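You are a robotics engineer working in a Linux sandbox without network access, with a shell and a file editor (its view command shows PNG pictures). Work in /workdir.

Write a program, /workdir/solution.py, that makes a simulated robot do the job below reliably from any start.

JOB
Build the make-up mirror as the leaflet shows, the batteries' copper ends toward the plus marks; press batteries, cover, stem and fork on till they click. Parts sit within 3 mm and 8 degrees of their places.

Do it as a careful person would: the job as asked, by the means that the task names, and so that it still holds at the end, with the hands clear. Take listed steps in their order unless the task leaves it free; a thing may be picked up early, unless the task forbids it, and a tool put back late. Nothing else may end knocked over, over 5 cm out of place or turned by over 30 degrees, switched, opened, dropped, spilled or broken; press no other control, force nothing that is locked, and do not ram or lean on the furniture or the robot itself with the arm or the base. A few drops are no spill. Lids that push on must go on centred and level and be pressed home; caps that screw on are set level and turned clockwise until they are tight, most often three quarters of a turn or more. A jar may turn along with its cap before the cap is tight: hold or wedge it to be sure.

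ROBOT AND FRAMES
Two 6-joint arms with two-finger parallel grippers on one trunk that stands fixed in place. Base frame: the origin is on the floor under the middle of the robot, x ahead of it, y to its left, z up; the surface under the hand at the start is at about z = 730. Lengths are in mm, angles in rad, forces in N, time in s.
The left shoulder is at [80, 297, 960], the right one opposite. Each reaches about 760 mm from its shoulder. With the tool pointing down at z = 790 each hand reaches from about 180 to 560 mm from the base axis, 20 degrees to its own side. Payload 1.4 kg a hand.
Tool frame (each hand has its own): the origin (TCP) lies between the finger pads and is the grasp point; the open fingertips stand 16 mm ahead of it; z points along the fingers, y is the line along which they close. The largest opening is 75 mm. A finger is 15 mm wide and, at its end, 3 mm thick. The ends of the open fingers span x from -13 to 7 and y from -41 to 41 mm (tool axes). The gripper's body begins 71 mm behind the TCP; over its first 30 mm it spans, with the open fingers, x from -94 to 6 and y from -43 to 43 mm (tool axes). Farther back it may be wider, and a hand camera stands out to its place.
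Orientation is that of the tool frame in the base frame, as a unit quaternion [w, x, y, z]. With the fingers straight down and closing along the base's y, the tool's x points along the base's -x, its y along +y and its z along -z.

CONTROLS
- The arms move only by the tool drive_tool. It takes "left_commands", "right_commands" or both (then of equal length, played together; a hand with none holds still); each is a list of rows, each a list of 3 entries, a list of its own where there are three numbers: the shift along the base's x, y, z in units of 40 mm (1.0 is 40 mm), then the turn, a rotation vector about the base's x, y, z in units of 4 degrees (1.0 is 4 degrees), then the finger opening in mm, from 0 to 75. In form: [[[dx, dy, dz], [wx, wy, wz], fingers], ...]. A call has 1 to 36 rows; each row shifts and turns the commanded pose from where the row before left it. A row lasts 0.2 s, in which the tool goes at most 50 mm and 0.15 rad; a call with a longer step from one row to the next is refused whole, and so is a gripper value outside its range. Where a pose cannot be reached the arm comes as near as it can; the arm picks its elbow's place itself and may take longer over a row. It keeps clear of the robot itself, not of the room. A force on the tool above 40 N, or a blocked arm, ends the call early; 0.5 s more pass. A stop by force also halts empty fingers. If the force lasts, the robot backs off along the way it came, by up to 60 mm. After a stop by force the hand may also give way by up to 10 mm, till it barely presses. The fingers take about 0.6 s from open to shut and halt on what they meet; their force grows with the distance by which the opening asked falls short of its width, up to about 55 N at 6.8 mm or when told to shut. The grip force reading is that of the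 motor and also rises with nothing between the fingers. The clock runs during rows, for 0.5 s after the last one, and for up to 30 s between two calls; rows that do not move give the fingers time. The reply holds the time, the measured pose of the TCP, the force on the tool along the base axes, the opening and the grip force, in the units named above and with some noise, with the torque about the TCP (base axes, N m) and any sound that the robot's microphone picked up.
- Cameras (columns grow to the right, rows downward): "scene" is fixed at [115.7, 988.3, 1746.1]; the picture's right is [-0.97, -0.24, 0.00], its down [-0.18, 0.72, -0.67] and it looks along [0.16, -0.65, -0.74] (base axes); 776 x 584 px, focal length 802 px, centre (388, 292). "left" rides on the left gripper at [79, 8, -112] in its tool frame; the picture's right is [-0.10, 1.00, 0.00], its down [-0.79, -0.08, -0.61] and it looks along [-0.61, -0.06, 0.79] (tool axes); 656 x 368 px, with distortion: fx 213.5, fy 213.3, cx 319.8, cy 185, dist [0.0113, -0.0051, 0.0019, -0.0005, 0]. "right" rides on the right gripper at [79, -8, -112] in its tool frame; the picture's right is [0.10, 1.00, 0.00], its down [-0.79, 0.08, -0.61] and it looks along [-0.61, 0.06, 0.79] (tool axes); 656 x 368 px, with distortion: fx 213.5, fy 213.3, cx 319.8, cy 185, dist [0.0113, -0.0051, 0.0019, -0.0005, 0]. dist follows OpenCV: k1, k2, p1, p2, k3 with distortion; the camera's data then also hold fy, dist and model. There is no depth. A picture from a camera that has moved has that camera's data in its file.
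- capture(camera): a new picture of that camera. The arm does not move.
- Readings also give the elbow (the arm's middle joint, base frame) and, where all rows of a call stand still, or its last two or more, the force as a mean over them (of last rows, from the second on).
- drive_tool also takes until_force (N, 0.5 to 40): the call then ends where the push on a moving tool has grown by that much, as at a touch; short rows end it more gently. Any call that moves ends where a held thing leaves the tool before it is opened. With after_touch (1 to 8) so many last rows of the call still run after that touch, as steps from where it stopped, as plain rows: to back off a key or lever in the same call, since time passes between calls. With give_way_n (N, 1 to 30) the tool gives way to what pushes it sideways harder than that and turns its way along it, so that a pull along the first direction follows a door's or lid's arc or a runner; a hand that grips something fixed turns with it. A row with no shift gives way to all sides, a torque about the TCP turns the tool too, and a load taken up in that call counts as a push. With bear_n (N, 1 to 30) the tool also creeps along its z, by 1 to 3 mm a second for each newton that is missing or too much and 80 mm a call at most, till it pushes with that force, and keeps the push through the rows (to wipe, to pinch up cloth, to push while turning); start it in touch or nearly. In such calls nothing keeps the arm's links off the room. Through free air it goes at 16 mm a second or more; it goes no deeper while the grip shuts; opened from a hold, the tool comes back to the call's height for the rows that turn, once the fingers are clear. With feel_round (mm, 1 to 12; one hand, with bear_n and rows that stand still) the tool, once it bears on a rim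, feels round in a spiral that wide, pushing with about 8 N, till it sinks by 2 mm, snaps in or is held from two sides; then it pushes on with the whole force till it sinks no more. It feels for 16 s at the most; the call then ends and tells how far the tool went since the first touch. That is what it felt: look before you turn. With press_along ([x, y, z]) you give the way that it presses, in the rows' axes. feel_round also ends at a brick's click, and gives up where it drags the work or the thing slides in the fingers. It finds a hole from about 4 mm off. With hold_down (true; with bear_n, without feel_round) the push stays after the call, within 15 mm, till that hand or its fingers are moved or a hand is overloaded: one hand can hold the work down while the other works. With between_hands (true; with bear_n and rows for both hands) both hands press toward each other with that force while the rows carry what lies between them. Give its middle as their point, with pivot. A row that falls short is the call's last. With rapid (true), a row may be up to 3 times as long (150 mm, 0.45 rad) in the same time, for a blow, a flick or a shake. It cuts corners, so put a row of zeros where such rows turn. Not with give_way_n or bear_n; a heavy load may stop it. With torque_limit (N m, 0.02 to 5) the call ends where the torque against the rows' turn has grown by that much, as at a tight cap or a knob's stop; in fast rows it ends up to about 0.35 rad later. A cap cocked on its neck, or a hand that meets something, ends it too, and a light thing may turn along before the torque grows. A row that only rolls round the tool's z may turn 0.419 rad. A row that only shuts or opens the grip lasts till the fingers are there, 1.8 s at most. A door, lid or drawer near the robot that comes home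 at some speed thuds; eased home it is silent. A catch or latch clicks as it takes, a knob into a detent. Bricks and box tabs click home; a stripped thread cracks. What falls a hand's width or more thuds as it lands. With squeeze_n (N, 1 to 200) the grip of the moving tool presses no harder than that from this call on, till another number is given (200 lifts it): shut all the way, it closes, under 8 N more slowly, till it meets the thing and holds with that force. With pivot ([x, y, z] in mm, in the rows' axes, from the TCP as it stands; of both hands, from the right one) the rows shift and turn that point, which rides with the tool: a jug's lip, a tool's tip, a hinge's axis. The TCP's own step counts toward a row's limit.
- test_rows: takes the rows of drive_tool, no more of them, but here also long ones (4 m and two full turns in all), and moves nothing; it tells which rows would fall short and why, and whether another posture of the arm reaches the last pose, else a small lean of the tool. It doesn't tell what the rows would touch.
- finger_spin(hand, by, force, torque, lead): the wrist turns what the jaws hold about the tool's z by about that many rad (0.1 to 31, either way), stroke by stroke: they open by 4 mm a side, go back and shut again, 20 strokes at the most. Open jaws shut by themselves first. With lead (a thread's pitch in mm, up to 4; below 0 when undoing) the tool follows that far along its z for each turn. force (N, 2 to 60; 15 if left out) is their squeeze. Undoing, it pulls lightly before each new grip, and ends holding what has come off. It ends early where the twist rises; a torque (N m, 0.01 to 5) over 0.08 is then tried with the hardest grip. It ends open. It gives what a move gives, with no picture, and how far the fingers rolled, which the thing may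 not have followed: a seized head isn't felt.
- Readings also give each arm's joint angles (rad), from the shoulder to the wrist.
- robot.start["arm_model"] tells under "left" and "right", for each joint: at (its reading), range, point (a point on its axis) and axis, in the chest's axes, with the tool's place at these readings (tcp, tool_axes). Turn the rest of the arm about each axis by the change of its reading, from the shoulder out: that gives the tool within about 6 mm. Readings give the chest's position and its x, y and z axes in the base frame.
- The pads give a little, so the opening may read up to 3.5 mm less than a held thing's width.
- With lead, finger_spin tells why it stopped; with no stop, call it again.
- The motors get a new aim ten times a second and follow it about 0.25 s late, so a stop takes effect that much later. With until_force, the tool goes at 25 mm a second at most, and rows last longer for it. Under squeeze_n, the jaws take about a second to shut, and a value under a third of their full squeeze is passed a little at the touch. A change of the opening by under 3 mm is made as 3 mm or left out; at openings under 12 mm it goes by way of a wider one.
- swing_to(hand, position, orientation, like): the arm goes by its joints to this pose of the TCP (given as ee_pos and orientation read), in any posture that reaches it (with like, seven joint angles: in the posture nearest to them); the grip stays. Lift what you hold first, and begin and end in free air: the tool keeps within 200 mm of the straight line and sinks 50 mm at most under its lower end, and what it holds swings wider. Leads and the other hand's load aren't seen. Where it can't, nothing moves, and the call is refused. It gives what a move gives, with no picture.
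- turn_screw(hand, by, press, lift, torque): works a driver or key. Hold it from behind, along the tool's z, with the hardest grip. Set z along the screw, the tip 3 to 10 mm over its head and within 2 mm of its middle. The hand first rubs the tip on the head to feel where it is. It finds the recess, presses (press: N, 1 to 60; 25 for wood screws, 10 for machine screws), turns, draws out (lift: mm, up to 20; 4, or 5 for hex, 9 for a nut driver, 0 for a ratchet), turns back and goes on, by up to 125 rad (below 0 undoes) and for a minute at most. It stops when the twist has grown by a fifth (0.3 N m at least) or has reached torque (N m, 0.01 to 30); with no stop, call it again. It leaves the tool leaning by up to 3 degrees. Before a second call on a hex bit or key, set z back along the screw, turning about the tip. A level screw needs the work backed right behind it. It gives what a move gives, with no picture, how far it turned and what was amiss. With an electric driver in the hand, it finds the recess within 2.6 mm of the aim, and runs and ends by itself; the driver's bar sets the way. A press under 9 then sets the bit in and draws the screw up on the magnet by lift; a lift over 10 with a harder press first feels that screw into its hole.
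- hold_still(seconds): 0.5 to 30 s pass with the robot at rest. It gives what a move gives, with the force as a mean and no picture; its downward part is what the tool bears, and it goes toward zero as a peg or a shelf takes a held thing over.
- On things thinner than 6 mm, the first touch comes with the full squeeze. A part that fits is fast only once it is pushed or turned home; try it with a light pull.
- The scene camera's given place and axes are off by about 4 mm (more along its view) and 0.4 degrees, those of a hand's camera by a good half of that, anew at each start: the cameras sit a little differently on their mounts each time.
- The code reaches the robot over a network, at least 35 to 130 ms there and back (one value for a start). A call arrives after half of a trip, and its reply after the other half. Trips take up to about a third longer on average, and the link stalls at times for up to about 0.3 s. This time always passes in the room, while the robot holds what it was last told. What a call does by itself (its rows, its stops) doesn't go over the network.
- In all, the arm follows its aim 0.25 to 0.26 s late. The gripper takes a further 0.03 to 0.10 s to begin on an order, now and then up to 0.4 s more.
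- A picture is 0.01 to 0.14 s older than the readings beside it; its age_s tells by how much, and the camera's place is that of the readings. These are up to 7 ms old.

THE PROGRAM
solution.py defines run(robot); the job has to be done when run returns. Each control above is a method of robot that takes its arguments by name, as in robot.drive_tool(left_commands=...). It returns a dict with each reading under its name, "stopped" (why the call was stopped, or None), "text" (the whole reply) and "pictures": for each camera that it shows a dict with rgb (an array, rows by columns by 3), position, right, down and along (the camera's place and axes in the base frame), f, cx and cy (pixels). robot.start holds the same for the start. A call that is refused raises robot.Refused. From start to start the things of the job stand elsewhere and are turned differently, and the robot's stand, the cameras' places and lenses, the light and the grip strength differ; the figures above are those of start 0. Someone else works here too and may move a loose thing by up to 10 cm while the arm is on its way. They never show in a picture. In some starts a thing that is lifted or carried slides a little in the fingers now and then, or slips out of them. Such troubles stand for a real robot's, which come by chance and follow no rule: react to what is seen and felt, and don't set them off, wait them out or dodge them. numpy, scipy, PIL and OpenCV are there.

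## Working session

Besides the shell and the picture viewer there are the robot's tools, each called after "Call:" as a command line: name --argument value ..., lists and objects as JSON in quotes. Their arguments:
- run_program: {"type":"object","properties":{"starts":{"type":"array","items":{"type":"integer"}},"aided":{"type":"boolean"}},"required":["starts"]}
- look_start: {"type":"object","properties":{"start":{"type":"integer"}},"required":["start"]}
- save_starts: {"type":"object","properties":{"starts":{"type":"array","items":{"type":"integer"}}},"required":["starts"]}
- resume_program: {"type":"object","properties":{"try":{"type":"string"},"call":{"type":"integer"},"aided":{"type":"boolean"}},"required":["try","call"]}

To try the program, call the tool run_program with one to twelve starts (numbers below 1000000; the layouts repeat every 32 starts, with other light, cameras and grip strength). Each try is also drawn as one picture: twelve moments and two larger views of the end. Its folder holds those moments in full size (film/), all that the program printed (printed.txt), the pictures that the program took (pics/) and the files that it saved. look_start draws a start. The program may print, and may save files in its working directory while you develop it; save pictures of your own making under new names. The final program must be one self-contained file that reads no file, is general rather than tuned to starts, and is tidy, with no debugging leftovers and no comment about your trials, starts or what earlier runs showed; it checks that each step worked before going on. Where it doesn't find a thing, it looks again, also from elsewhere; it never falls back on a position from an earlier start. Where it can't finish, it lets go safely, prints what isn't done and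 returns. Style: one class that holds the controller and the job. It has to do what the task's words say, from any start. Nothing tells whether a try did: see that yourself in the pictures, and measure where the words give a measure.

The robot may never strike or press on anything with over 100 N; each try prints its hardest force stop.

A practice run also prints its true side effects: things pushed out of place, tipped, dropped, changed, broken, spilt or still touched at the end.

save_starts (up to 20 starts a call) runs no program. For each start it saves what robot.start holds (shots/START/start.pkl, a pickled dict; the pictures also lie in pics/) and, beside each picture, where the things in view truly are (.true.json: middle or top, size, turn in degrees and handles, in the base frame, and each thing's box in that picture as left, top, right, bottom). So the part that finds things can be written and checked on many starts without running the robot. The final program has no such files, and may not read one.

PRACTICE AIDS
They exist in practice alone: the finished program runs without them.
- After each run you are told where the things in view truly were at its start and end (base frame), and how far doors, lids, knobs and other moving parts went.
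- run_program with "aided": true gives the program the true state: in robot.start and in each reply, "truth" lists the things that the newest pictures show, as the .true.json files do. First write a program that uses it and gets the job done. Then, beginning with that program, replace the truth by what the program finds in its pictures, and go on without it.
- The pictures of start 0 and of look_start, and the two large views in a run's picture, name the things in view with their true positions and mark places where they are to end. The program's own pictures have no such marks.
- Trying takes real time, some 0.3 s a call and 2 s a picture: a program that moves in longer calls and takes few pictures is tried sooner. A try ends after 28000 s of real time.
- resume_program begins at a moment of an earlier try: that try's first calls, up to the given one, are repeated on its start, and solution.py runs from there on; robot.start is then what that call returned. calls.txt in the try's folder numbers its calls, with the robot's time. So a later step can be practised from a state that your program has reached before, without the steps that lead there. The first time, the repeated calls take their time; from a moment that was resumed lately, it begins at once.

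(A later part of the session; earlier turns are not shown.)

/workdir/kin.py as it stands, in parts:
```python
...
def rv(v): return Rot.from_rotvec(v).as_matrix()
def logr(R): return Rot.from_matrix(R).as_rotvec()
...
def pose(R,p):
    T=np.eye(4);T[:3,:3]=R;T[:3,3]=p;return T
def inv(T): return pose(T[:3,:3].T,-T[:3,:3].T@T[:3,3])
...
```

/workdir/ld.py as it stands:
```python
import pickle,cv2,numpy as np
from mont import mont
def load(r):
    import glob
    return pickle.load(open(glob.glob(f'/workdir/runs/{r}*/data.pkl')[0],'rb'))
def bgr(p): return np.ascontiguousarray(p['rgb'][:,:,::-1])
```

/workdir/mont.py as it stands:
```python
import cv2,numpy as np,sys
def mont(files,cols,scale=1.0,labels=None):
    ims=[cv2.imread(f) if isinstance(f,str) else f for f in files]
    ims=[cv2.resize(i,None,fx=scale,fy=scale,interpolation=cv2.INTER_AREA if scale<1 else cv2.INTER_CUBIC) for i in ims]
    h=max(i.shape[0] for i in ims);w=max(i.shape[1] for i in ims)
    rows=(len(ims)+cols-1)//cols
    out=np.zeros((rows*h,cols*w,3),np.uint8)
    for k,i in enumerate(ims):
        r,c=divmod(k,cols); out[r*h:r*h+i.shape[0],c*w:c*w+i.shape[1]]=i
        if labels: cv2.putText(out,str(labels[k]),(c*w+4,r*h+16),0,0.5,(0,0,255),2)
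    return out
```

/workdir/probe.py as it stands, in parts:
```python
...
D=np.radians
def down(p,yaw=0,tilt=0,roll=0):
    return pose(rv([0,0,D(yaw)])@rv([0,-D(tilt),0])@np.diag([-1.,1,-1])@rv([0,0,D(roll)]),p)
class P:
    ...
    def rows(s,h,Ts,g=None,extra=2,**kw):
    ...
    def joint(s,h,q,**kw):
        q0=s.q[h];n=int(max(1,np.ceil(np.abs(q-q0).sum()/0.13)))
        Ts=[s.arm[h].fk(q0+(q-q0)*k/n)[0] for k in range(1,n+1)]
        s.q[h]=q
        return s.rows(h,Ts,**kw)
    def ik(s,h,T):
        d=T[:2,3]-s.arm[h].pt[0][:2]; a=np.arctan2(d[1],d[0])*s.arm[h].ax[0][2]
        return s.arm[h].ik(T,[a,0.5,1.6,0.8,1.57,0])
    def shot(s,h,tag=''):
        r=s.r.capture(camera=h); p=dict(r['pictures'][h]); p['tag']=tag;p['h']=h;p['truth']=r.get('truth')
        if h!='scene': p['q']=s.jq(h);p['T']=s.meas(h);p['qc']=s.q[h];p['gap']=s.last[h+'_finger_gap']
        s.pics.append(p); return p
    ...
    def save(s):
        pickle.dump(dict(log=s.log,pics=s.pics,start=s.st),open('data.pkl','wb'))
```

View /workdir/v/a.png

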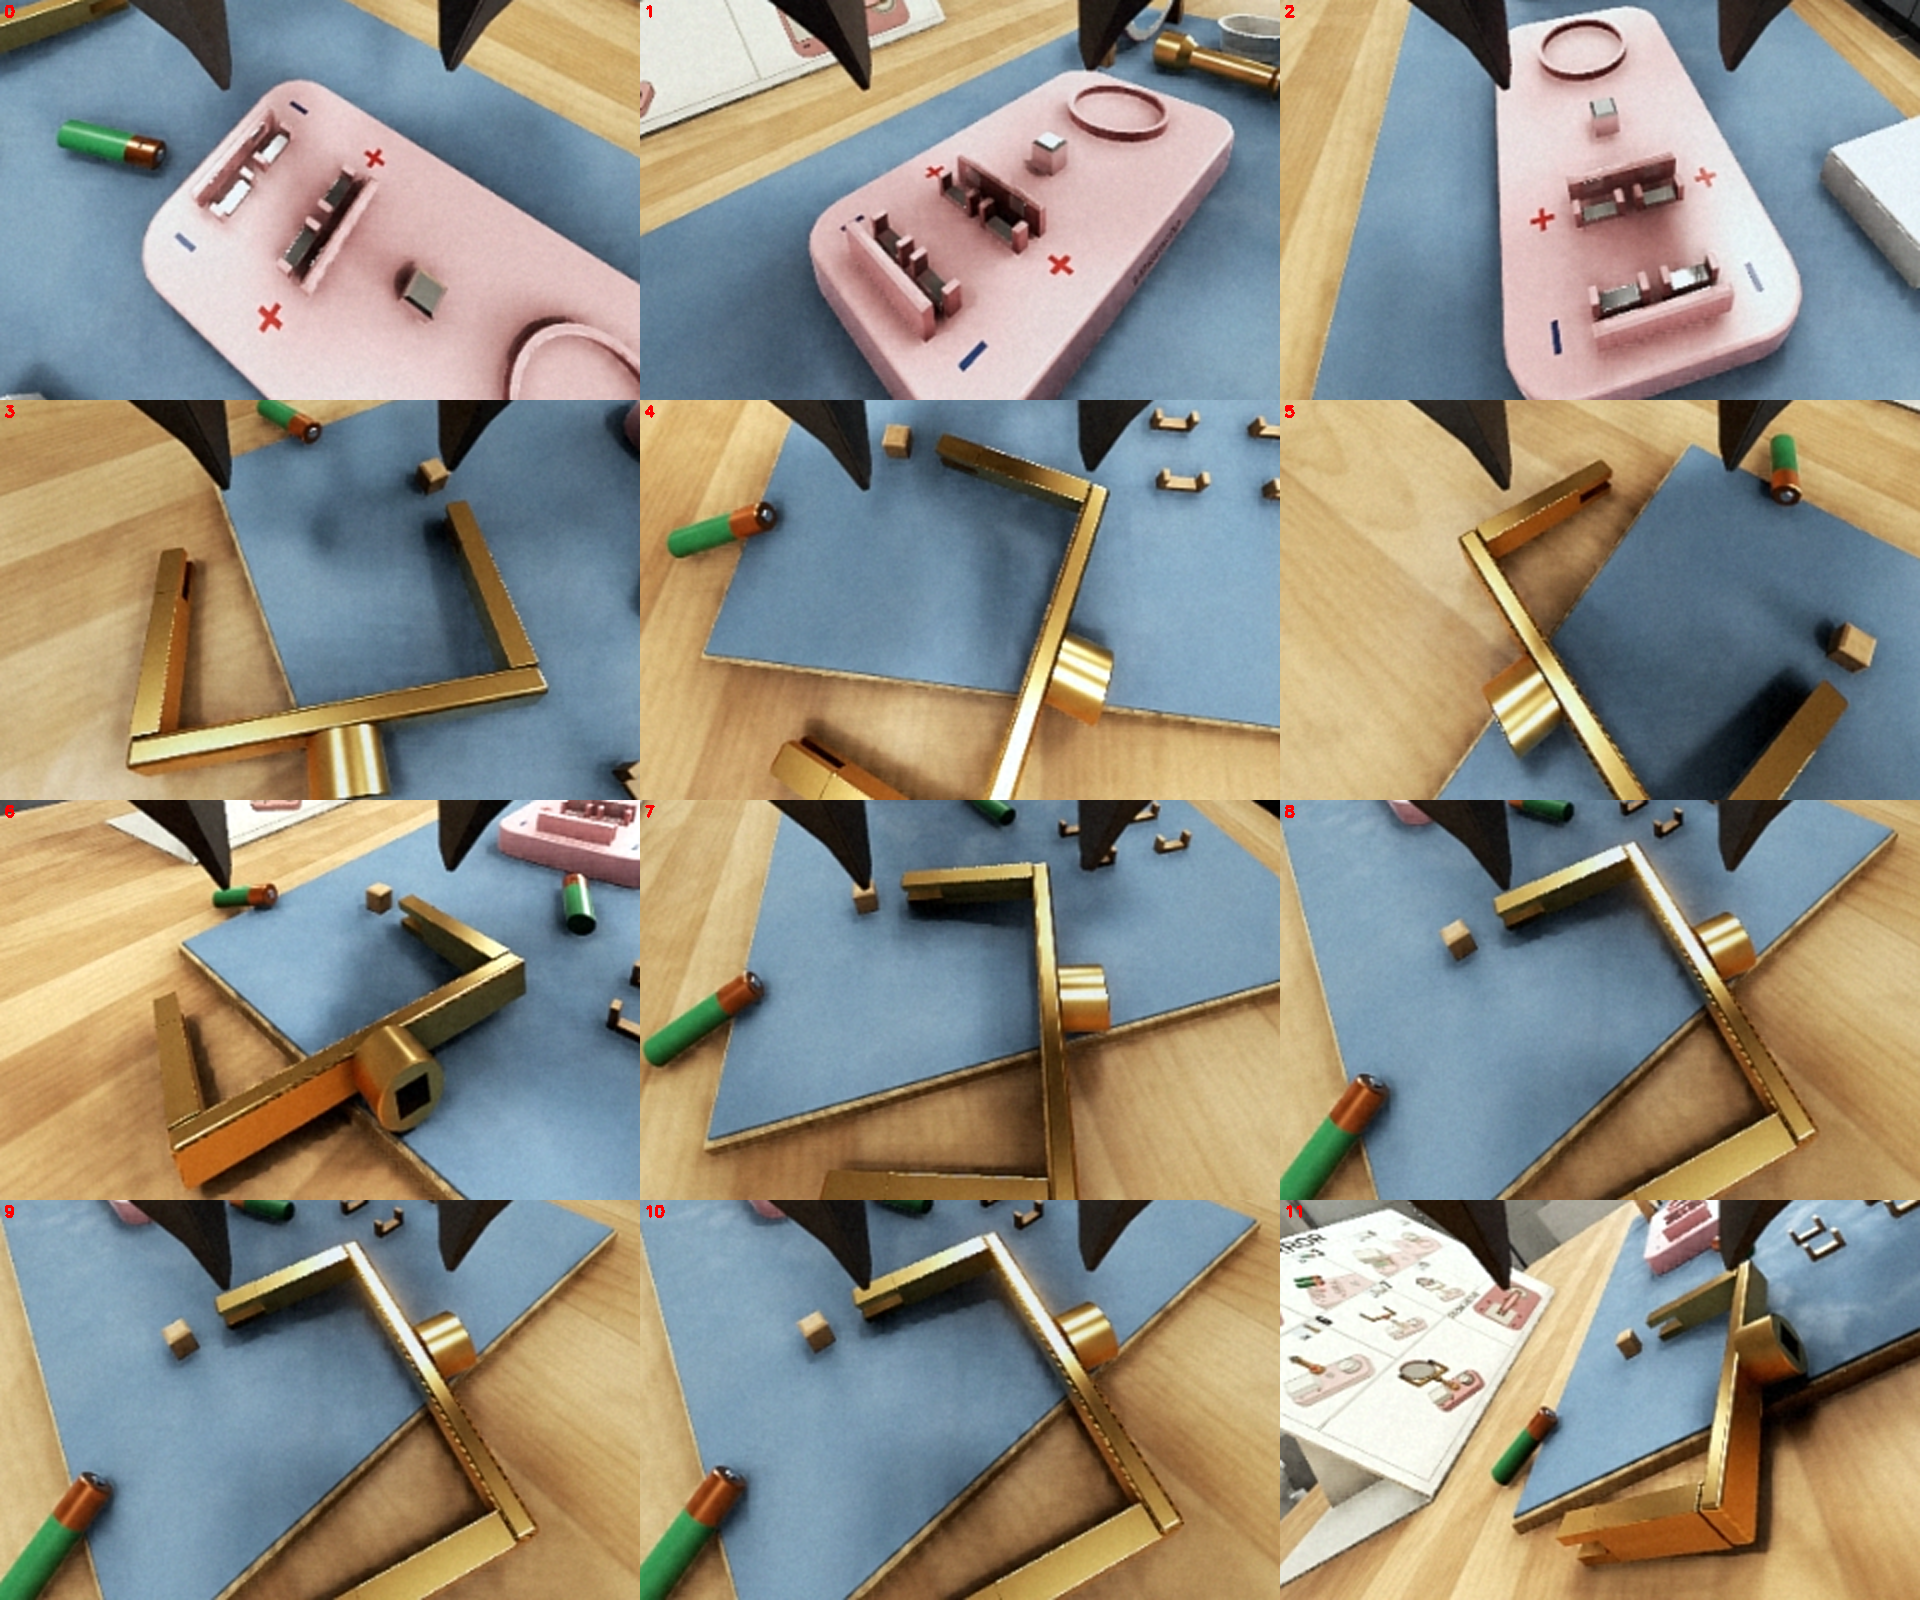

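View /workdir/v/b.png

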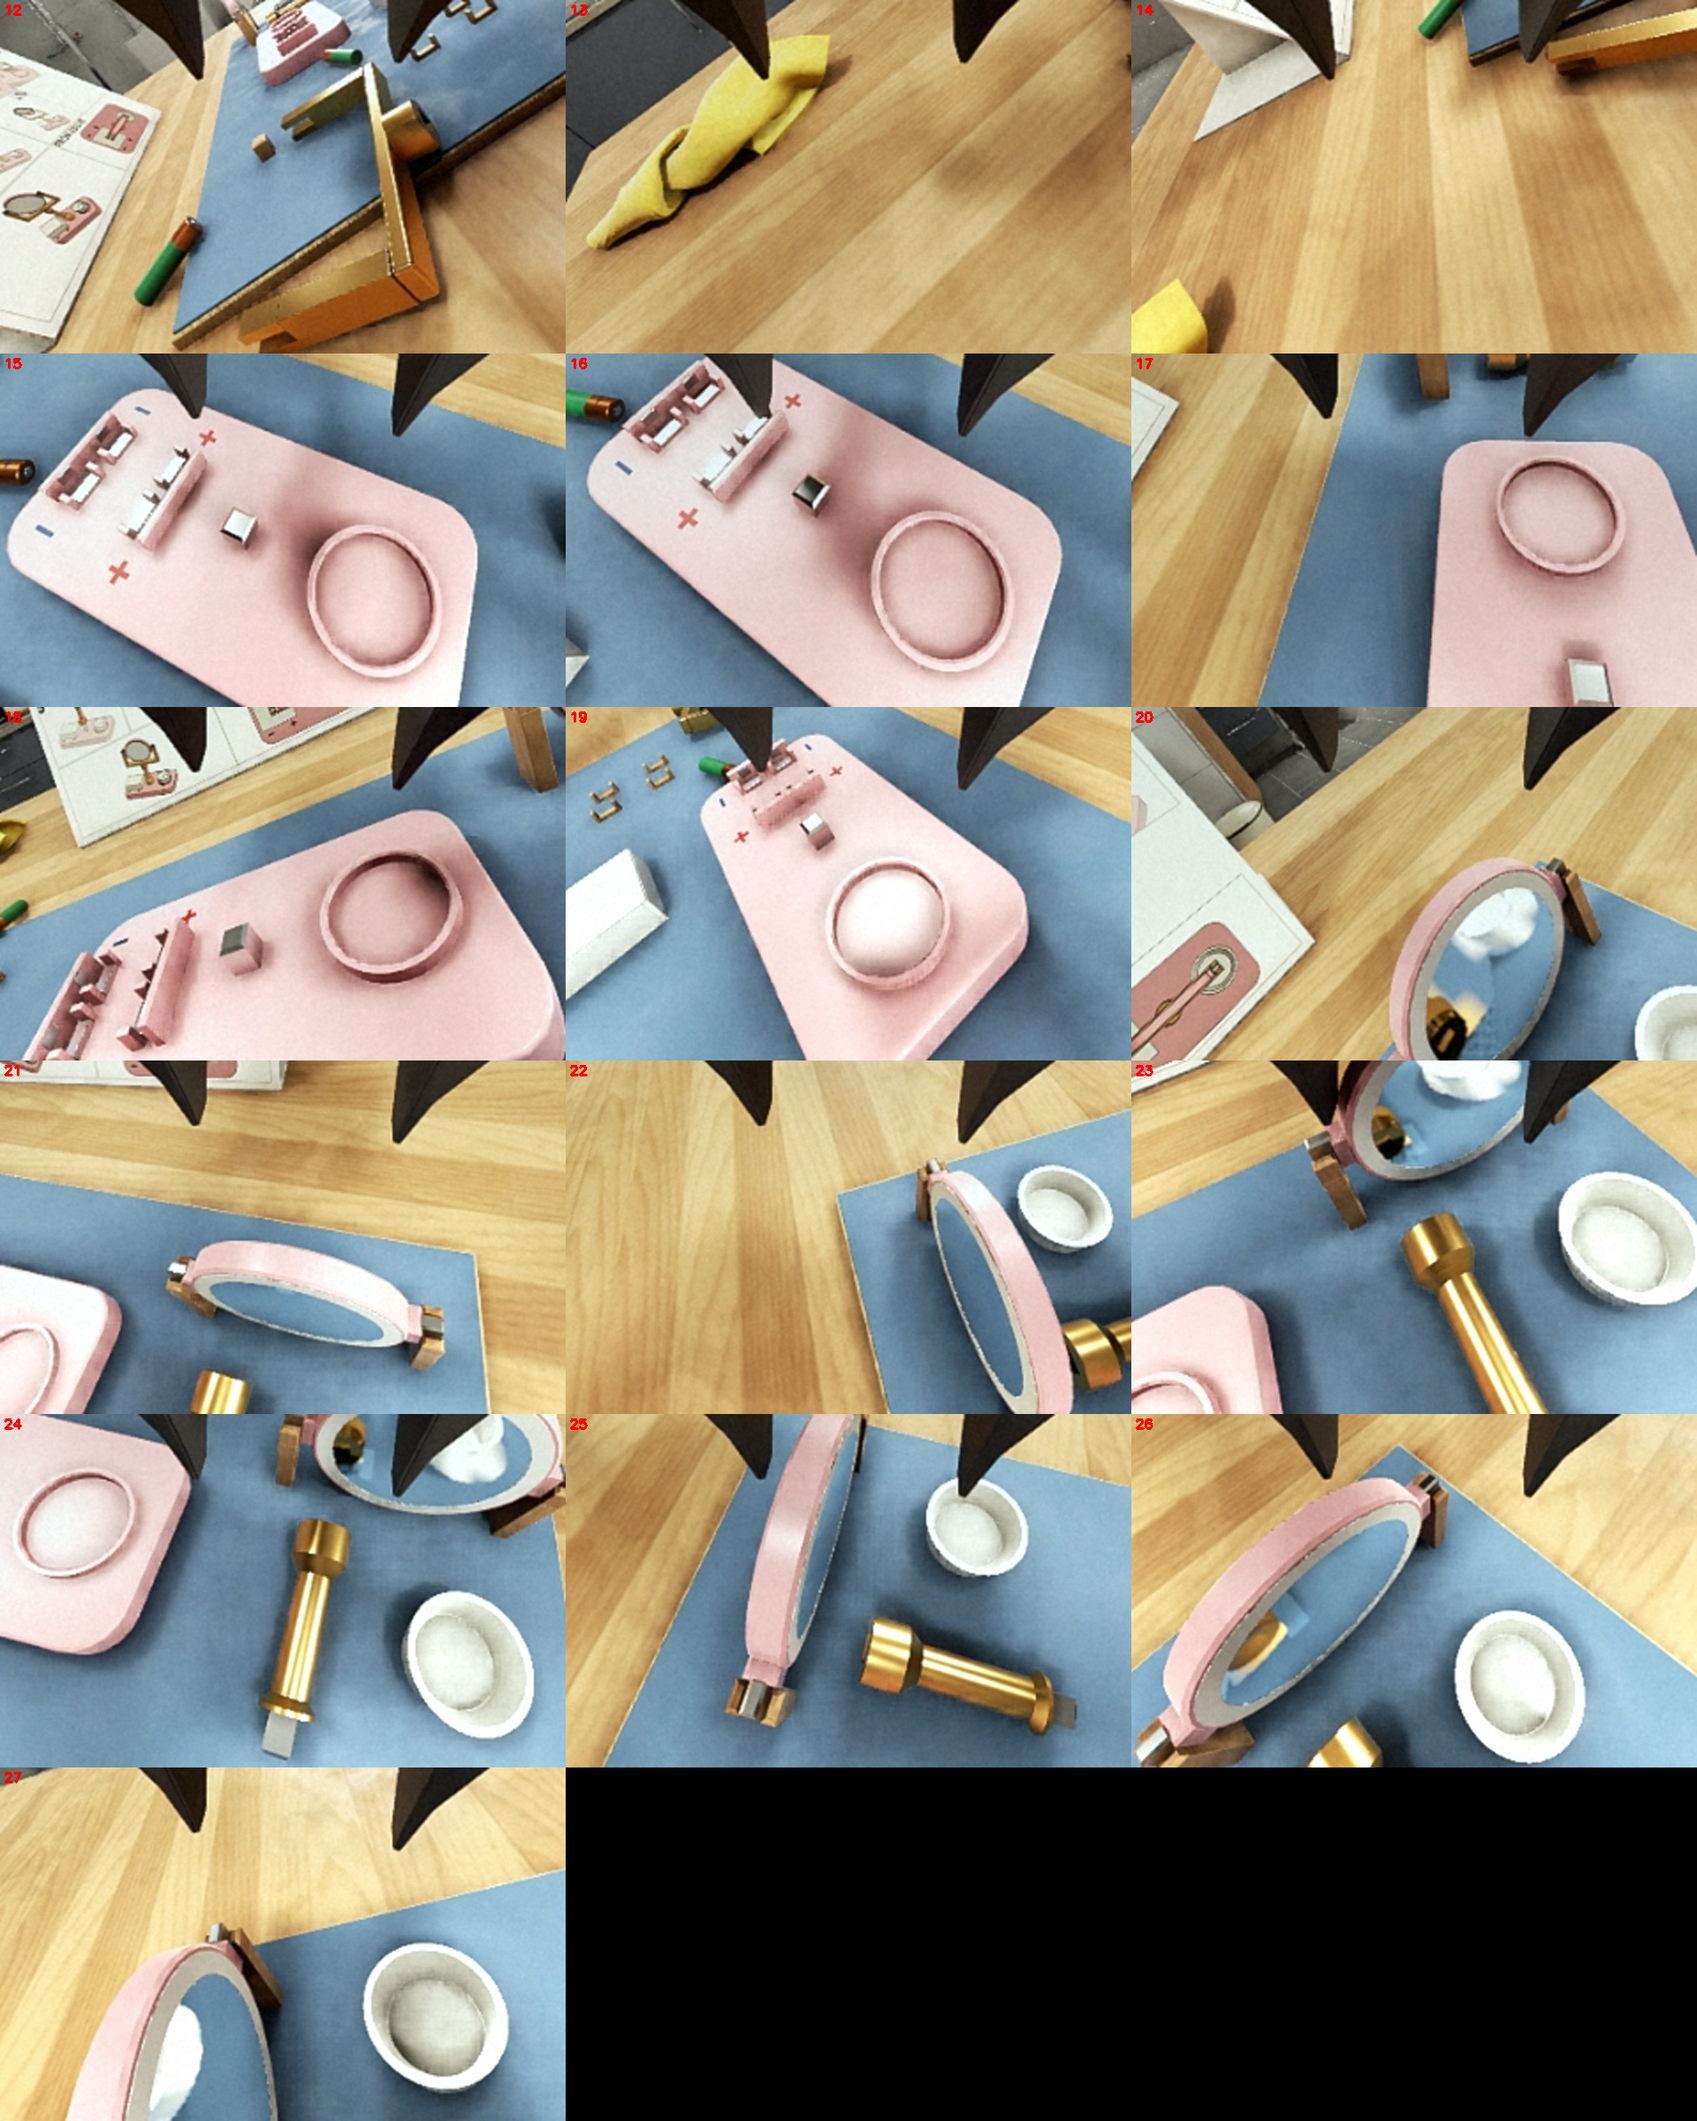

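```bash
cd /workdir; python3 -c "
from ld import *
from kin import *
np.set_printoptions(precision=2,suppress=True,linewidth=200)
d=load('005')
for i,l in enumerate(d['log'][20:48]):
    print(i+20,l['h'][0],l['cmd'][:3,3].round(),(l['T'][:3,3]-l['cmd'][:3,3]).round(),l['qc'],np.degrees(l['q']-l['qc']).round(1))
"; grep -i -E "short|reach|stop" runs/005_start23/printed.txt | head
```

```text
20 l [397. 267. 905.] [-1.  2. -3.] [ 0.01  0.06  2.1   0.57  1.25 -0.62] [ 0.1  1.3 -1.1  1.2  1.2  1.3]
21 l [397. 267. 824.] [1. 1. 4.] [ 0.01  0.22  2.28  0.22  1.25 -0.62] [ 0.1 -0.4 -0.9  1.3  0.6  0.5]
22 l [397. 267. 905.] [ 5.  1. -5.] [ 0.01  0.06  2.1   0.57  1.25 -0.62] [ 0.1  0.7  0.5 -2.   0.6  0.5]
23 l [404. 254. 905.] [-0.  0.  2.] [ 0.13  0.32  1.73  1.1   1.31 -1.62] [-0.3 -0.9  0.7 -1.  -0.6  2. ]
24 l [404. 254. 824.] [2. 0. 8.] [ 0.13  0.44  1.91  0.81  1.31 -1.62] [-0.3 -0.9 -0.7  0.8 -0.3  0.9]
25 l [404. 254. 905.] [ 3.  1. -7.] [ 0.13  0.32  1.73  1.1   1.31 -1.62] [-0.3  0.7  0.5 -1.7 -0.3  0.8]
26 l [410. 288. 905.] [ -2. -32.  -4.] [-0.04 -0.13  2.26  1.01  1.53 -2.06] [  9.   26.  -29.5   7.2 -11.6   1.1]
27 l [410. 288. 820.] [ -4. -32.   6.] [-0.02  0.05  2.47  0.62  1.56 -2.06] [  7.7  20.8 -30.3  13.  -13.6   0.6]
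28 l [410. 288. 905.] [ -2. -32.  -7.] [-0.01 -0.13  2.25  1.02  1.57 -2.06] [  7.5  25.8 -28.    5.8 -14.    0.6]
29 l [298.   4. 905.] [105. 251.  -7.] [0.84 0.6  1.35 1.2  1.57 0.49] [ -40.8  -15.9   23.8   -3.1  -14.  -145.5]
30 l [298.   4. 821.] [108. 250.   6.] [0.84 0.69 1.54 0.91 1.57 0.49] [ -40.8  -15.7   22.6   -3.7  -13.9 -145.3]
31 l [298.   4. 905.] [110. 250.  -7.] [0.84 0.6  1.35 1.2  1.57 0.49] [ -40.8  -16.    24.    -4.5  -13.9 -145.5]
32 l [269. -29. 905.] [133. 283.  -7.] [ 1.06  0.84  0.97  1.49  1.63 -0.33] [-53.8 -30.2  45.3 -19.8 -17.  -98.7]
33 l [269. -29. 813.] [137. 282.   7.] [ 1.06  0.92  1.21  1.18  1.63 -0.33] [-53.7 -28.1  42.2 -20.4 -17.  -98.7]
34 l [269. -29. 905.] [136. 283.  -8.] [ 1.06  0.84  0.97  1.49  1.63 -0.33] [-53.7 -30.3  45.7 -21.  -17.  -98.8]
35 l [253.  26. 905.] [131. 283.  -5.] [ 1.   -0.    2.17  0.47  1.72  0.26] [ -74.1   -4.9   13.    -3.   -53.3 -110.3]
36 l [253.  26. 827.] [136. 282.   3.] [1.   0.17 2.35 0.12 1.72 0.26] [ -74.1   -1.8   12.    -7.7  -54.3 -109.2]
37 l [253.  26. 905.] [139. 283.  -3.] [ 1.   -0.    2.17  0.47  1.72  0.26] [ -74.1   -4.9   14.4   -8.   -54.3 -109.1]
38 l [260.  13. 905.] [129. 291.  -1.] [ 0.96  0.28  1.79  0.89  1.39 -0.77] [-72.2 -13.3  24.3 -10.2 -36.1 -72.2]
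39 l [260.  13. 827.] [130. 291.   3.] [ 0.96  0.39  1.97  0.59  1.39 -0.77] [-72.3  -9.   21.5 -10.9 -36.1 -73.3]
40 l [260.  13. 905.] [132. 291.  -6.] [ 0.96  0.28  1.79  0.89  1.39 -0.77] [-72.2 -12.1  24.2 -11.3 -36.1 -73.2]
41 l [404.  89. 905.] [132. 290.   5.] [0.53 0.72 1.14 1.28 1.57 0.18] [-32.6 -15.9  31.6 -51.4  12.6 -45.9]
42 l [404.  89. 816.] [132. 293.   7.] [0.53 0.8  1.36 0.98 1.57 0.18] [-32.5 -10.9  25.1 -48.2  13.9 -44.7]
43 l [404.  89. 905.] [135. 292.  -5.] [0.53 0.72 1.14 1.28 1.57 0.18] [-32.5 -13.8  30.6 -51.8  14.  -44.6]
44 l [375.  56. 905.] [135. 291.  -5.] [ 0.77  0.82  1.02  1.45  1.67 -0.62] [-48.8 -28.6  48.9 -56.4 -18.  -54.4]
45 l [375.  56. 808.] [131. 289.   7.] [ 0.77  0.91  1.25  1.13  1.67 -0.62] [-48.8 -24.8  45.5 -56.8 -18.5 -55.9]
46 l [300. 300. 960.] [130. 288.   5.] [-0.    0.05  1.86  1.24  1.57 -0.  ] [-31.3  15.8 -12.7 -39.2   8.3 -42.5]
47 r [ 250. -450.  960.] [-5.  4.  0.] [-0.57  0.03  1.88  1.24  1.57 -0.57] [ 0.4 -0.6  0.6  0.6  0.2  0.6]
STOP stopped in row 6 (right hand): the force on the tool passed its limit at 40 N (the readings are from after the stop); the commanded pose is now the measured one
```

```bash
cd /workdir
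cat > solution.py <<'E'
import sys; sys.path.insert(0,'/workdir')
from probe import *
def run(robot):
    p=P(robot)
    b=np.array([t for t in robot.start['truth'] if t['name']=='mirror base'][0]['centre'])
    p.joint('right',p.ik('right',down([250,-450,960]))[0])
    q,e=p.ik('left',down(b+[20,50,95],-30,20)); print(q,e)
    p.joint('left',q)
    for j in range(6):
        for k,d in enumerate([2,.2,.2,.2,.1,.1,.1,-.5,-.5,-.5,-.5,-.25,-.25,-.25,-.25,-.25,-.25,-.25,-2,.5,.5,.5,.5,.25,.25,.25,.25,.1]):
            q=q.copy();q[j]+=D(d)
            p.joint('left',q,extra=0)
            if k in(0,6,18,27): p.shot('left',j)
    p.save()
E
```

```text
(no output)
```

Call:
run_program --starts '[23,26]' --aided true

```text
start 23: the program ran to its end; ended at 155 s after 194 calls; force stops 0; side effects: none; picture: runs/006_start23/film.png
truly, at the start (base frame, mm): earring dish middle [387.0, -309.0, 752.0], turned -135.0 degrees; round mirror middle [469.0, -270.0, 799.0], turned -89.0 degrees; battery middle [370.0, 105.0, 747.0], turned -67.0 degrees; battery middle [532.0, 234.0, 744.0], turned -162.0 degrees; battery cover middle [264.0, 20.0, 752.0], turned 6.0 degrees; mirror stem middle [382.0, -233.0, 754.0], turned 99.0 degrees; mirror fork middle [408.0, 261.0, 749.0], turned 74.0 degrees; mirror base middle [399.0, -47.0, 758.0], turned -89.0 degrees; blue work board middle [379.0, -47.0, 766.0], turned -89.0 degrees
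truly, at the end (base frame, mm): earring dish middle [387.0, -309.0, 752.0], turned -135.0 degrees; round mirror middle [469.0, -270.0, 799.0], turned -89.0 degrees; battery middle [370.0, 105.0, 747.0], turned -67.0 degrees; battery middle [532.0, 234.0, 744.0], turned -162.0 degrees; battery cover middle [264.0, 20.0, 752.0], turned 6.0 degrees; mirror stem middle [382.0, -233.0, 754.0], turned 99.0 degrees; mirror fork middle [408.0, 261.0, 749.0], turned 74.0 degrees; mirror base middle [399.0, -47.0, 758.0], turned -89.0 degrees; blue work board middle [379.0, -47.0, 766.0], turned -89.0 degrees; make-up mirror leaflet middle [745.0, 23.0, 863.0], turned -85.0 degrees
[0.69675759 0.67099453 1.43281829 0.69352694 1.62965877 0.16299721] 0.03250217546732166

start 26: the program ran to its end; ended at 141 s after 194 calls; force stops 0; side effects: none; picture: runs/006_start26/film.png
truly, at the start (base frame, mm): earring dish middle [676.0, -139.0, 752.0], turned -86.0 degrees; round mirror middle [617.0, -115.0, 799.0], turned -88.0 degrees; battery middle [373.0, 380.0, 747.0], turned -30.0 degrees; battery middle [675.0, 315.0, 744.0], turned 164.0 degrees; battery cover middle [399.0, 118.0, 752.0], turned -88.0 degrees; mirror stem middle [390.0, -104.0, 750.0], turned 117.0 degrees; mirror fork middle [584.0, 359.0, 751.0], turned 96.0 degrees; blue work board middle [524.0, 107.0, 766.0], turned -88.0 degrees; mirror base middle [544.0, 107.0, 758.0], turned -88.0 degrees
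truly, at the end (base frame, mm): earring dish middle [676.0, -139.0, 752.0], turned -86.0 degrees; round mirror middle [617.0, -115.0, 799.0], turned -88.0 degrees; battery middle [373.0, 380.0, 747.0], turned -30.0 degrees; battery middle [675.0, 315.0, 744.0], turned 164.0 degrees; battery cover middle [399.0, 118.0, 752.0], turned -88.0 degrees; mirror stem middle [390.0, -104.0, 750.0], turned 117.0 degrees; mirror fork middle [584.0, 359.0, 751.0], turned 96.0 degrees; mirror base middle [544.0, 107.0, 758.0], turned -88.0 degrees; blue work board middle [524.0, 107.0, 766.0], turned -88.0 degrees; make-up mirror leaflet middle [896.0, 93.0, 863.0], turned -70.0 degrees
[ 0.26890298  0.93873138  0.95927297  0.90500781  1.48455166 -0.23997454] 0.0007000285699928735
```

```bash
cd /workdir; python3 -c "import matplotlib; print(matplotlib.__version__)"; python3 -c "
from ld import *
from kin import *
np.set_printoptions(precision=2,suppress=True,linewidth=220)
for r in ('006_start23','006_start26'):
  d=load(r); L=d['log'][2:]
  for j in range(6):
    S=L[28*j:28*j+28]; q0=S[0]['qc'][j]
    if j==0: print('cmd',np.degrees([l['qc'][j]-q0 for l in S]))
    print(j,'err',np.degrees([l['q'][j]-l['qc'][j] for l in S]))
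  print([round(l['t'],1) for l in L[:6]])
"
```

```text
cmd [ 0.    0.2   0.4   0.6   0.7   0.8   0.9   0.4  -0.1  -0.6  -1.1  -1.35 -1.6  -1.85 -2.1  -2.35 -2.6  -2.85 -4.85 -4.35 -3.85 -3.35 -2.85 -2.6  -2.35 -2.1  -1.85 -1.75]
0 err [-0.32 -0.52 -0.61 -0.64 -0.51 -0.61 -0.54 -0.09  0.18  0.28  0.6   0.34  0.3   0.32  0.29  0.25  0.27  0.35  0.06 -0.27 -0.66 -0.58 -0.57 -0.65 -0.55 -0.63 -0.59 -0.58]
1 err [-1.14 -1.34 -1.02 -1.22 -1.32 -1.42 -1.24 -0.74 -0.24  0.26  0.65  0.9   1.15  1.4   1.65  1.9   1.86  1.82  1.53  0.8   0.3  -0.08 -0.58 -0.83 -1.08 -1.33 -1.18 -1.28]
2 err [-0.39 -0.47 -0.21 -0.41 -0.51 -0.27 -0.37  0.13  0.63  0.5   0.43  0.68  0.81  0.26  0.51  0.76  0.32  0.63  0.97  0.47 -0.03 -0.36 -0.74 -0.59 -0.84 -0.29 -0.43 -0.47]
3 err [-1.11 -0.74 -0.83 -1.03 -0.55 -0.42 -0.52 -0.14  0.36  0.86  0.96  0.92  1.06  0.91  0.64  0.84  0.57  0.82  1.22  0.49 -0.01 -0.51 -1.01 -0.75 -0.88 -0.56 -0.58 -0.68]
4 err [-0.89 -0.86 -0.66 -0.75 -0.85 -0.55 -0.65 -0.15  0.24  0.62  0.55  0.69  0.54  0.67  0.41  0.66  0.45  0.7   0.75  0.19 -0.31 -0.75 -0.62 -0.87 -0.43 -0.68 -0.93 -0.63]
5 err [-0.91 -0.77 -0.97 -0.54 -0.52 -0.62 -0.72 -0.34  0.16  0.66  0.65  0.44  0.69  0.54  0.44  0.64  0.54  0.39  0.62 -0.29 -0.67 -0.6  -0.81 -0.95 -0.8  -0.76 -0.78 -0.88]
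[12.7, 13.7, 14.5, 15.3, 16.2, 17.0]
cmd [ 0.    0.2   0.4   0.6   0.7   0.8   0.9   0.4  -0.1  -0.6  -1.1  -1.35 -1.6  -1.85 -2.1  -2.35 -2.6  -2.85 -4.85 -4.35 -3.85 -3.35 -2.85 -2.6  -2.35 -2.1  -1.85 -1.75]
0 err [-0.22 -0.3  -0.5  -0.42 -0.52 -0.5  -0.49 -0.1   0.17  0.27  0.31  0.44  0.41  0.26  0.51  0.36  0.32  0.57  0.05 -0.28 -0.26 -0.54 -0.23 -0.43 -0.27 -0.3  -0.37 -0.36]
1 err [-1.3  -1.21 -1.41 -1.61 -1.71 -1.81 -1.28 -0.89 -0.39  0.11  0.61  0.86  0.99  1.24  1.49  1.74  1.82  1.84  1.78  1.16  0.78  0.28 -0.22 -0.47 -0.61 -0.86 -1.11 -1.21]
2 err [-1.04 -0.44 -0.58 -0.44 -0.14 -0.35  0.06  0.33  0.83  0.76  0.52  0.88  1.02  1.21  0.94  0.39  0.41  0.78  0.71  0.27 -0.23 -0.5  -0.6  -0.45 -0.3  -0.49 -0.39 -0.09]
3 err [-0.97 -0.54 -0.74 -0.65 -0.75 -0.85 -0.55  0.06  0.56  0.72  1.05  1.3   0.86  1.    1.25  0.41  0.66  0.39  0.9   0.12 -0.5  -0.48 -0.58 -0.78 -0.51 -0.76 -0.61 -0.59]
4 err [-1.06 -0.97 -0.94 -0.86 -0.96 -0.88 -0.87 -0.48 -0.04  0.46  0.73  0.46  0.66  0.56  0.53  0.78  0.45  0.7   0.7  -0.03 -0.42 -0.63 -0.79 -0.98 -0.88 -0.85 -0.81 -0.8 ]
5 err [-0.86 -0.83 -0.85 -0.54 -0.52 -0.62 -0.67 -0.22  0.28  0.37  0.47  0.72  0.57  0.48  0.56  0.52  0.37  0.5   0.67 -0.   -0.39 -0.83 -0.7  -0.83 -0.91 -0.88 -0.9  -0.71]
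[8.4, 9.2, 10.0, 10.8, 11.6, 12.3]Traceback (most recent call last):
  File "<string>", line 1, in <module>
    import matplotlib; print(matplotlib.__version__)
    ^^^^^^^^^^^^^^^^^
ModuleNotFoundError: No module named 'matplotlib'
```

```bash
cd /workdir
cat > vis.py <<'E'
import numpy as np, cv2
from types import SimpleNamespace as NS
from kin import rv,logr,pose,inv,q2R
D=np.radians
def unit(v): return v/np.maximum(np.linalg.norm(v,axis=-1,keepdims=True),1e-9)
def move(T,P): return P@T[:3,:3].T+T[:3,3]
def shift(x=0,y=0,z=0): return pose(np.eye(3),[x,y,z])
def turn(axis,a): return pose(rv(np.eye(3)[axis]*a),[0,0,0])
def twist(d): return pose(rv(d[3:6]),d[:3])

def loft(lo,hi,step=2.5,tag=0,edges='lhs'):
    """convex solid between two rings of corners (counter-clockwise seen from hi)"""
    lo,hi=np.asarray(lo,float),np.asarray(hi,float)
    nlo,nhi=np.roll(lo,-1,0),np.roll(hi,-1,0)
    side=unit(np.cross(nhi-lo,hi-nlo))
    area=lambda r: unit(np.cross(r-r.mean(0),np.roll(r,-1,0)-r.mean(0)).sum(0))
    bot,top=-area(lo),area(hi)
    N=np.vstack([side,bot,top]); V=np.vstack([lo,hi])
    planes=np.c_[N,(V@N.T).max(0)]
    n=len(lo); rows=[]
    for i in range(n):
        for kind,a,b,n1,n2 in (('l',lo[i],nlo[i],side[i],bot),('h',hi[i],nhi[i],side[i],top),('s',lo[i],hi[i],side[i-1],side[i])):
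            L=np.linalg.norm(b-a)
            if kind not in edges or L<0.3: continue
            k=max(1,int(round(L/step)))
            for u in (np.arange(k)+.5)/k: rows.append(np.r_[a+(b-a)*u,(b-a)/L,n1,n2,tag,L/k])
    return NS(planes=[planes],edges=np.array(rows).reshape(-1,14),corners=[V])
def ring(r,z,n=32):
    a=(np.arange(n)+.5)*2*np.pi/n
    return np.c_[r*np.cos(a),r*np.sin(a),np.full(n,z)]
def rect(x0,x1,y0,y1,z): return np.array([[x0,y0,z],[x1,y0,z],[x1,y1,z],[x0,y1,z]],float)
def rrect(a,b,r,z,n=8):
    t=np.linspace(0,np.pi/2,n+1)
    return np.vstack([np.c_[sx*(a-r)+r*np.cos(t+k*np.pi/2),sy*(b-r)+r*np.sin(t+k*np.pi/2),np.full(n+1,z)] for k,(sx,sy) in enumerate([(1,1),(-1,1),(-1,-1),(1,-1)])])
def box(x0,x1,y0,y1,z0,z1,**k):
    x0,x1=sorted((x0,x1));y0,y1=sorted((y0,y1))
    return loft(rect(x0,x1,y0,y1,z0),rect(x0,x1,y0,y1,z1),**k)
def cone(r0,z0,r1,z1,n=32,**k): return loft(ring(r0,z0,n),ring(r1,z1,n),**k)
def drawn(pts,normal=(0,0,1),step=2.5,tag=0,closed=True):
    """an outline painted on a face"""
    pts=np.asarray(pts,float);rows=[]
    for a,b in zip(pts if closed else pts[:-1],np.roll(pts,-1,0)):
        L=np.linalg.norm(b-a);k=max(1,int(round(L/step)));t=(b-a)/L
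        for u in (np.arange(k)+.5)/k: rows.append(np.r_[a+(b-a)*u,t,normal,normal,-1-tag,L/k])
    return NS(planes=[],edges=np.array(rows),corners=[])
def placed(T,m):
    R=T[:3,:3];e=m.edges.copy()
    e[:,:3]=move(T,e[:,:3])
    for i in (3,6,9): e[:,i:i+3]=e[:,i:i+3]@R.T
    return NS(planes=[np.c_[p[:,:3]@R.T,p[:,3]+p[:,:3]@R.T@T[:3,3]] for p in m.planes],edges=e,corners=[move(T,c) for c in m.corners])
def join(*ms):
    return NS(planes=sum((m.planes for m in ms),[]),edges=np.vstack([m.edges for m in ms]),corners=sum((m.corners for m in ms),[]))
def hidden(m,X,eye,grow=-0.25):
    if not m.planes or not len(X): return np.zeros(len(X),bool)
    Pl=np.vstack(m.planes); at=np.cumsum([0]+[len(p) for p in m.planes[:-1]])
    a=X@Pl[:,:3].T-Pl[:,3]-grow; b=(eye-X)@Pl[:,:3].T
    s=-a/np.where(np.abs(b)<1e-9,1e-9,b)
    enter=np.maximum.reduceat(np.where(b<=-1e-9,s,0),at,1); leave=np.minimum.reduceat(np.where(b>-1e-9,s,1),at,1)
    return (np.maximum(enter,0)<np.minimum(leave,1)).any(1)
def project(p,X):
    z=np.maximum(X[...,2],1e-3);x=X[...,0]/z;y=X[...,1]/z
    if p.get('dist') is not None:
        k1,k2,p1,p2,k3=p['dist'];r=np.minimum(x*x+y*y,4.0);g=1+r*(k1+r*(k2+r*k3))
        x,y=x*g+2*p1*x*y+p2*(r+2*x*x),y*g+p1*(r+2*y*y)+2*p2*x*y
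    return np.stack([p['f']*x+p['cx']-OFF,p.get('fy',p['f'])*y+p['cy']-OFF],-1)
OFF=0.0
def campose(p): 
    U,_,V=np.linalg.svd(np.array([p['right'],p['down'],p['along']]).T); return pose(U@V,p['position'])
def seen(m,M,p,occ=(),only_outline=False):
    """edge samples of m visible when M is its pose in the camera; occ: [(model, pose in camera, grow)]"""
    e=m.edges;eye=inv(M)[:3,3];v=unit(eye-e[:,:3])
    a,b=(v*e[:,6:9]).sum(1),(v*e[:,9:12]).sum(1)
    sharp=((e[:,6:9]*e[:,9:12]).sum(1)<0.85)|(e[:,12]<0)
    outline=a*b<0
    ok=outline if only_outline else outline|(sharp&(a>0)&(b>0))
    X=move(M,e[:,:3]);u=project(p,X);h,w=p['rgb'].shape[:2]
    ok=ok&(X[:,2]>20)&(u[:,0]>3)&(u[:,0]<w-4)&(u[:,1]>3)&(u[:,1]<h-4)
    i=np.flatnonzero(ok); i=i[~hidden(m,e[i,:3],eye)]
    for o,O,g in occ:
        Oi=inv(O); i=i[~hidden(o,move(Oi,X[i]),Oi[:3,3],g)]
    return i,outline[i]
def sample(img,U):
    return cv2.remap(img,U[...,0].astype(np.float32),U[...,1].astype(np.float32),cv2.INTER_LINEAR,borderMode=cv2.BORDER_REPLICATE)
def overlay(p,items,k=3,crop=None,occ=()):
    im=cv2.resize(np.ascontiguousarray(p['rgb'][:,:,::-1]),None,fx=k,fy=k,interpolation=cv2.INTER_CUBIC)
    allu=[]
    for m,M,col in items:
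        i,_=seen(m,M,p,occ);u=(project(p,move(M,m.edges[i,:3]))+.5)*k-.5
        allu.append(u)
        for x,y in u: cv2.circle(im,(int(x*16),int(y*16)),12,col,-1,cv2.LINE_AA,4)
    if crop:
        c=np.vstack(allu[:1]);c=(c.min(0)+c.max(0))/2 if len(c) else np.array(im.shape[1::-1])/2
        if len(crop)==4: c=np.array(crop[2:])*k
        im=cv2.getRectSubPix(im,tuple(crop[:2]),(float(round(c[0])),float(round(c[1]))))
    return np.ascontiguousarray(im[::-1,::-1]) if p.get('dist') is not None else im
def matches(p,img,m,M,i,R):
    """for each edge sample the offsets and strengths of the colour steps along its normal"""
    e=m.edges[i];X=move(M,e[:,:3]);u=project(p,X)
    t=project(p,X+0.2*e[:,3:6]@M[:3,:3].T)-u;L=np.linalg.norm(t,axis=1)*5*e[:,13];t=unit(t);n=np.c_[t[:,1],-t[:,0]]
    h=0.5 if R<=6 else 1.0
    s=np.arange(-R-1,R+1.01,h)
    U=u[:,None]+s[None,:,None]*n[:,None]
    prof=sum(sample(img,U+k*t[:,None]) for k in(-1,0,1))/3
    k=int(1/h);g=np.linalg.norm(prof[:,2*k:]-prof[:,:-2*k],axis=2);s=s[k:-k]
    return X,u,n,s,g,L
def pick(s,g,sig,floor=0.03):
    a,b,c=g[:,:-2],g[:,1:-1],g[:,2:]
    peak=(b>=a)&(b>c)&(b>floor)
    off=s[1:-1]+(s[1]-s[0])*0.5*(a-c)/np.minimum(a-2*b+c,-1e-6)
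    sc=np.where(peak,np.minimum(b,0.5)*np.exp(-0.5*(np.where(peak,off,0)/sig)**2),0)
    j=sc.argmax(1);r=np.arange(len(j))
    return np.where(peak[r,j],off[r,j],0),np.where(peak[r,j],b[r,j],0)
def jac(p,X,n):
    """change of the offset along n per small motion [shift, turn] of points in the camera frame"""
    J=np.stack([((project(p,X+0.1*a)-project(p,X))*n).sum(1)*10 for a in np.eye(3)],1)
    return J
def feat(p):
    if 'img' not in p: p['img']=cv2.GaussianBlur(p['rgb'].astype(np.float32)/255,(0,0),0.6)
    return p['img']
def fit(p,m,M,radii=(12,8,5,3,3,2,2),occ=(),prior=(30,0.1),ret=False):
    img=feat(p);M0=M.copy()
    for R in radii:
        i,_=seen(m,M,p,occ)
        X,u,n,s,g,L=matches(p,img,m,M,i,R)
        off,st=pick(s,g,R*0.7)
        G=jac(p,X,n)@M[:3,:3];J=np.c_[G,np.cross(m.edges[i,:3],G)]
        w0=np.minimum(st/0.25,1)*np.minimum(L/3,1);d=np.zeros(6)
        W=np.diag(np.r_[[1/prior[0]**2]*3,[1/prior[1]**2]*3])
        for c in (R/2,R/4,R/6,R/6):
            r=off-J@d;w=w0/(1+(r/max(c,.4))**2)
            d=np.linalg.solve(J.T@(J*w[:,None])+W,J.T@(w*off))
        M=M@twist(d)
    r=off-J@d
    return (M,np.mean((np.abs(r)<0.8)&(st>0)),np.median(np.abs(r))) if ret else M
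def rectify(p,M,x0,x1,y0,y1,z,k):
    xs,ys=np.meshgrid(np.arange(x0,x1,1/k),np.arange(y1,y0,-1/k))
    U=project(p,move(M,np.stack([xs,ys,np.full_like(xs,z)],-1)))
    return cv2.remap(np.ascontiguousarray(p['rgb'][:,:,::-1]),U[...,0].astype(np.float32),U[...,1].astype(np.float32),cv2.INTER_CUBIC)
E
cat > t1.py <<'E'
from vis import *
from ld import *
d=load('005');pics=d['pics']
tr={t['name']:t for t in d['start']['truth']}
b=tr['mirror base'];B=shift(*b['centre'][:2],740)@turn(2,D(b['yaw']))
m=join(loft(rrect(105,55,22,0),rrect(105,55,22,22)),box(-330,330,-170,130,-10,0,step=6,edges='h'))
ims=[];Ms={}
for k in (0,1,2,15,16,18,19,21):
    p=pics[k];M0=inv(campose(p))@B
    M,a,r=fit(p,m,M0,(30,30,20,20,12,12,8,5,3,3,2,2),ret=True);Ms[k]=M
    E=inv(M0)@M;E=B@inv(M)@inv(campose(p))
    print(k,a,r,(B@inv(M))[:3,3]-p['position'],np.degrees(logr(E[:3,:3])))
    ims.append(overlay(p,[(m,M0,(255,0,0)),(m,M,(0,0,255))],1.4))
pickle.dump(Ms,open('v/Ms.pkl','wb'))
cv2.imwrite('v/a.png',mont(ims,2))
E
python3 t1.py
```

```text
0 0.8622950819672132 0.14071409557925849 [-6.9501047  -2.44314893  0.16712762] [-0.80525068 -1.77148484  1.75803148]
1 0.833969465648855 0.26289656228172 [-5.93994147  1.82720436  0.18256558] [-1.24835134 -0.26867888  1.03795793]
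2 0.7505330490405118 0.23919411136698288 [-4.77365287  4.48393302  0.57118447] [-0.65945918 -0.75507116  1.79843904]
15 0.7855072463768116 0.09395493613772435 [-1.93126825  0.81184504  1.62377579] [-1.38169744 -0.03430424 -1.31456504]
16 0.7619047619047619 0.08328375205120674 [-1.85458889  0.32712606  1.68426368] [-1.37688707  0.05230485 -1.37106701]
18 0.8245033112582781 0.07800950278415912 [-1.73081052  2.13492867 -0.12049062] [-0.68795211  0.77936599 -1.37002806]
19 0.8325991189427313 0.22144499174196783 [-2.72209527 -2.71813491  4.62542163] [-1.30021605  0.88315983 -1.29780688]
21 0.88 0.12907688779938573 [-7.05799006  1.97401124  4.57107294] [-0.54662909 -0.28099565 -1.58691924]
```

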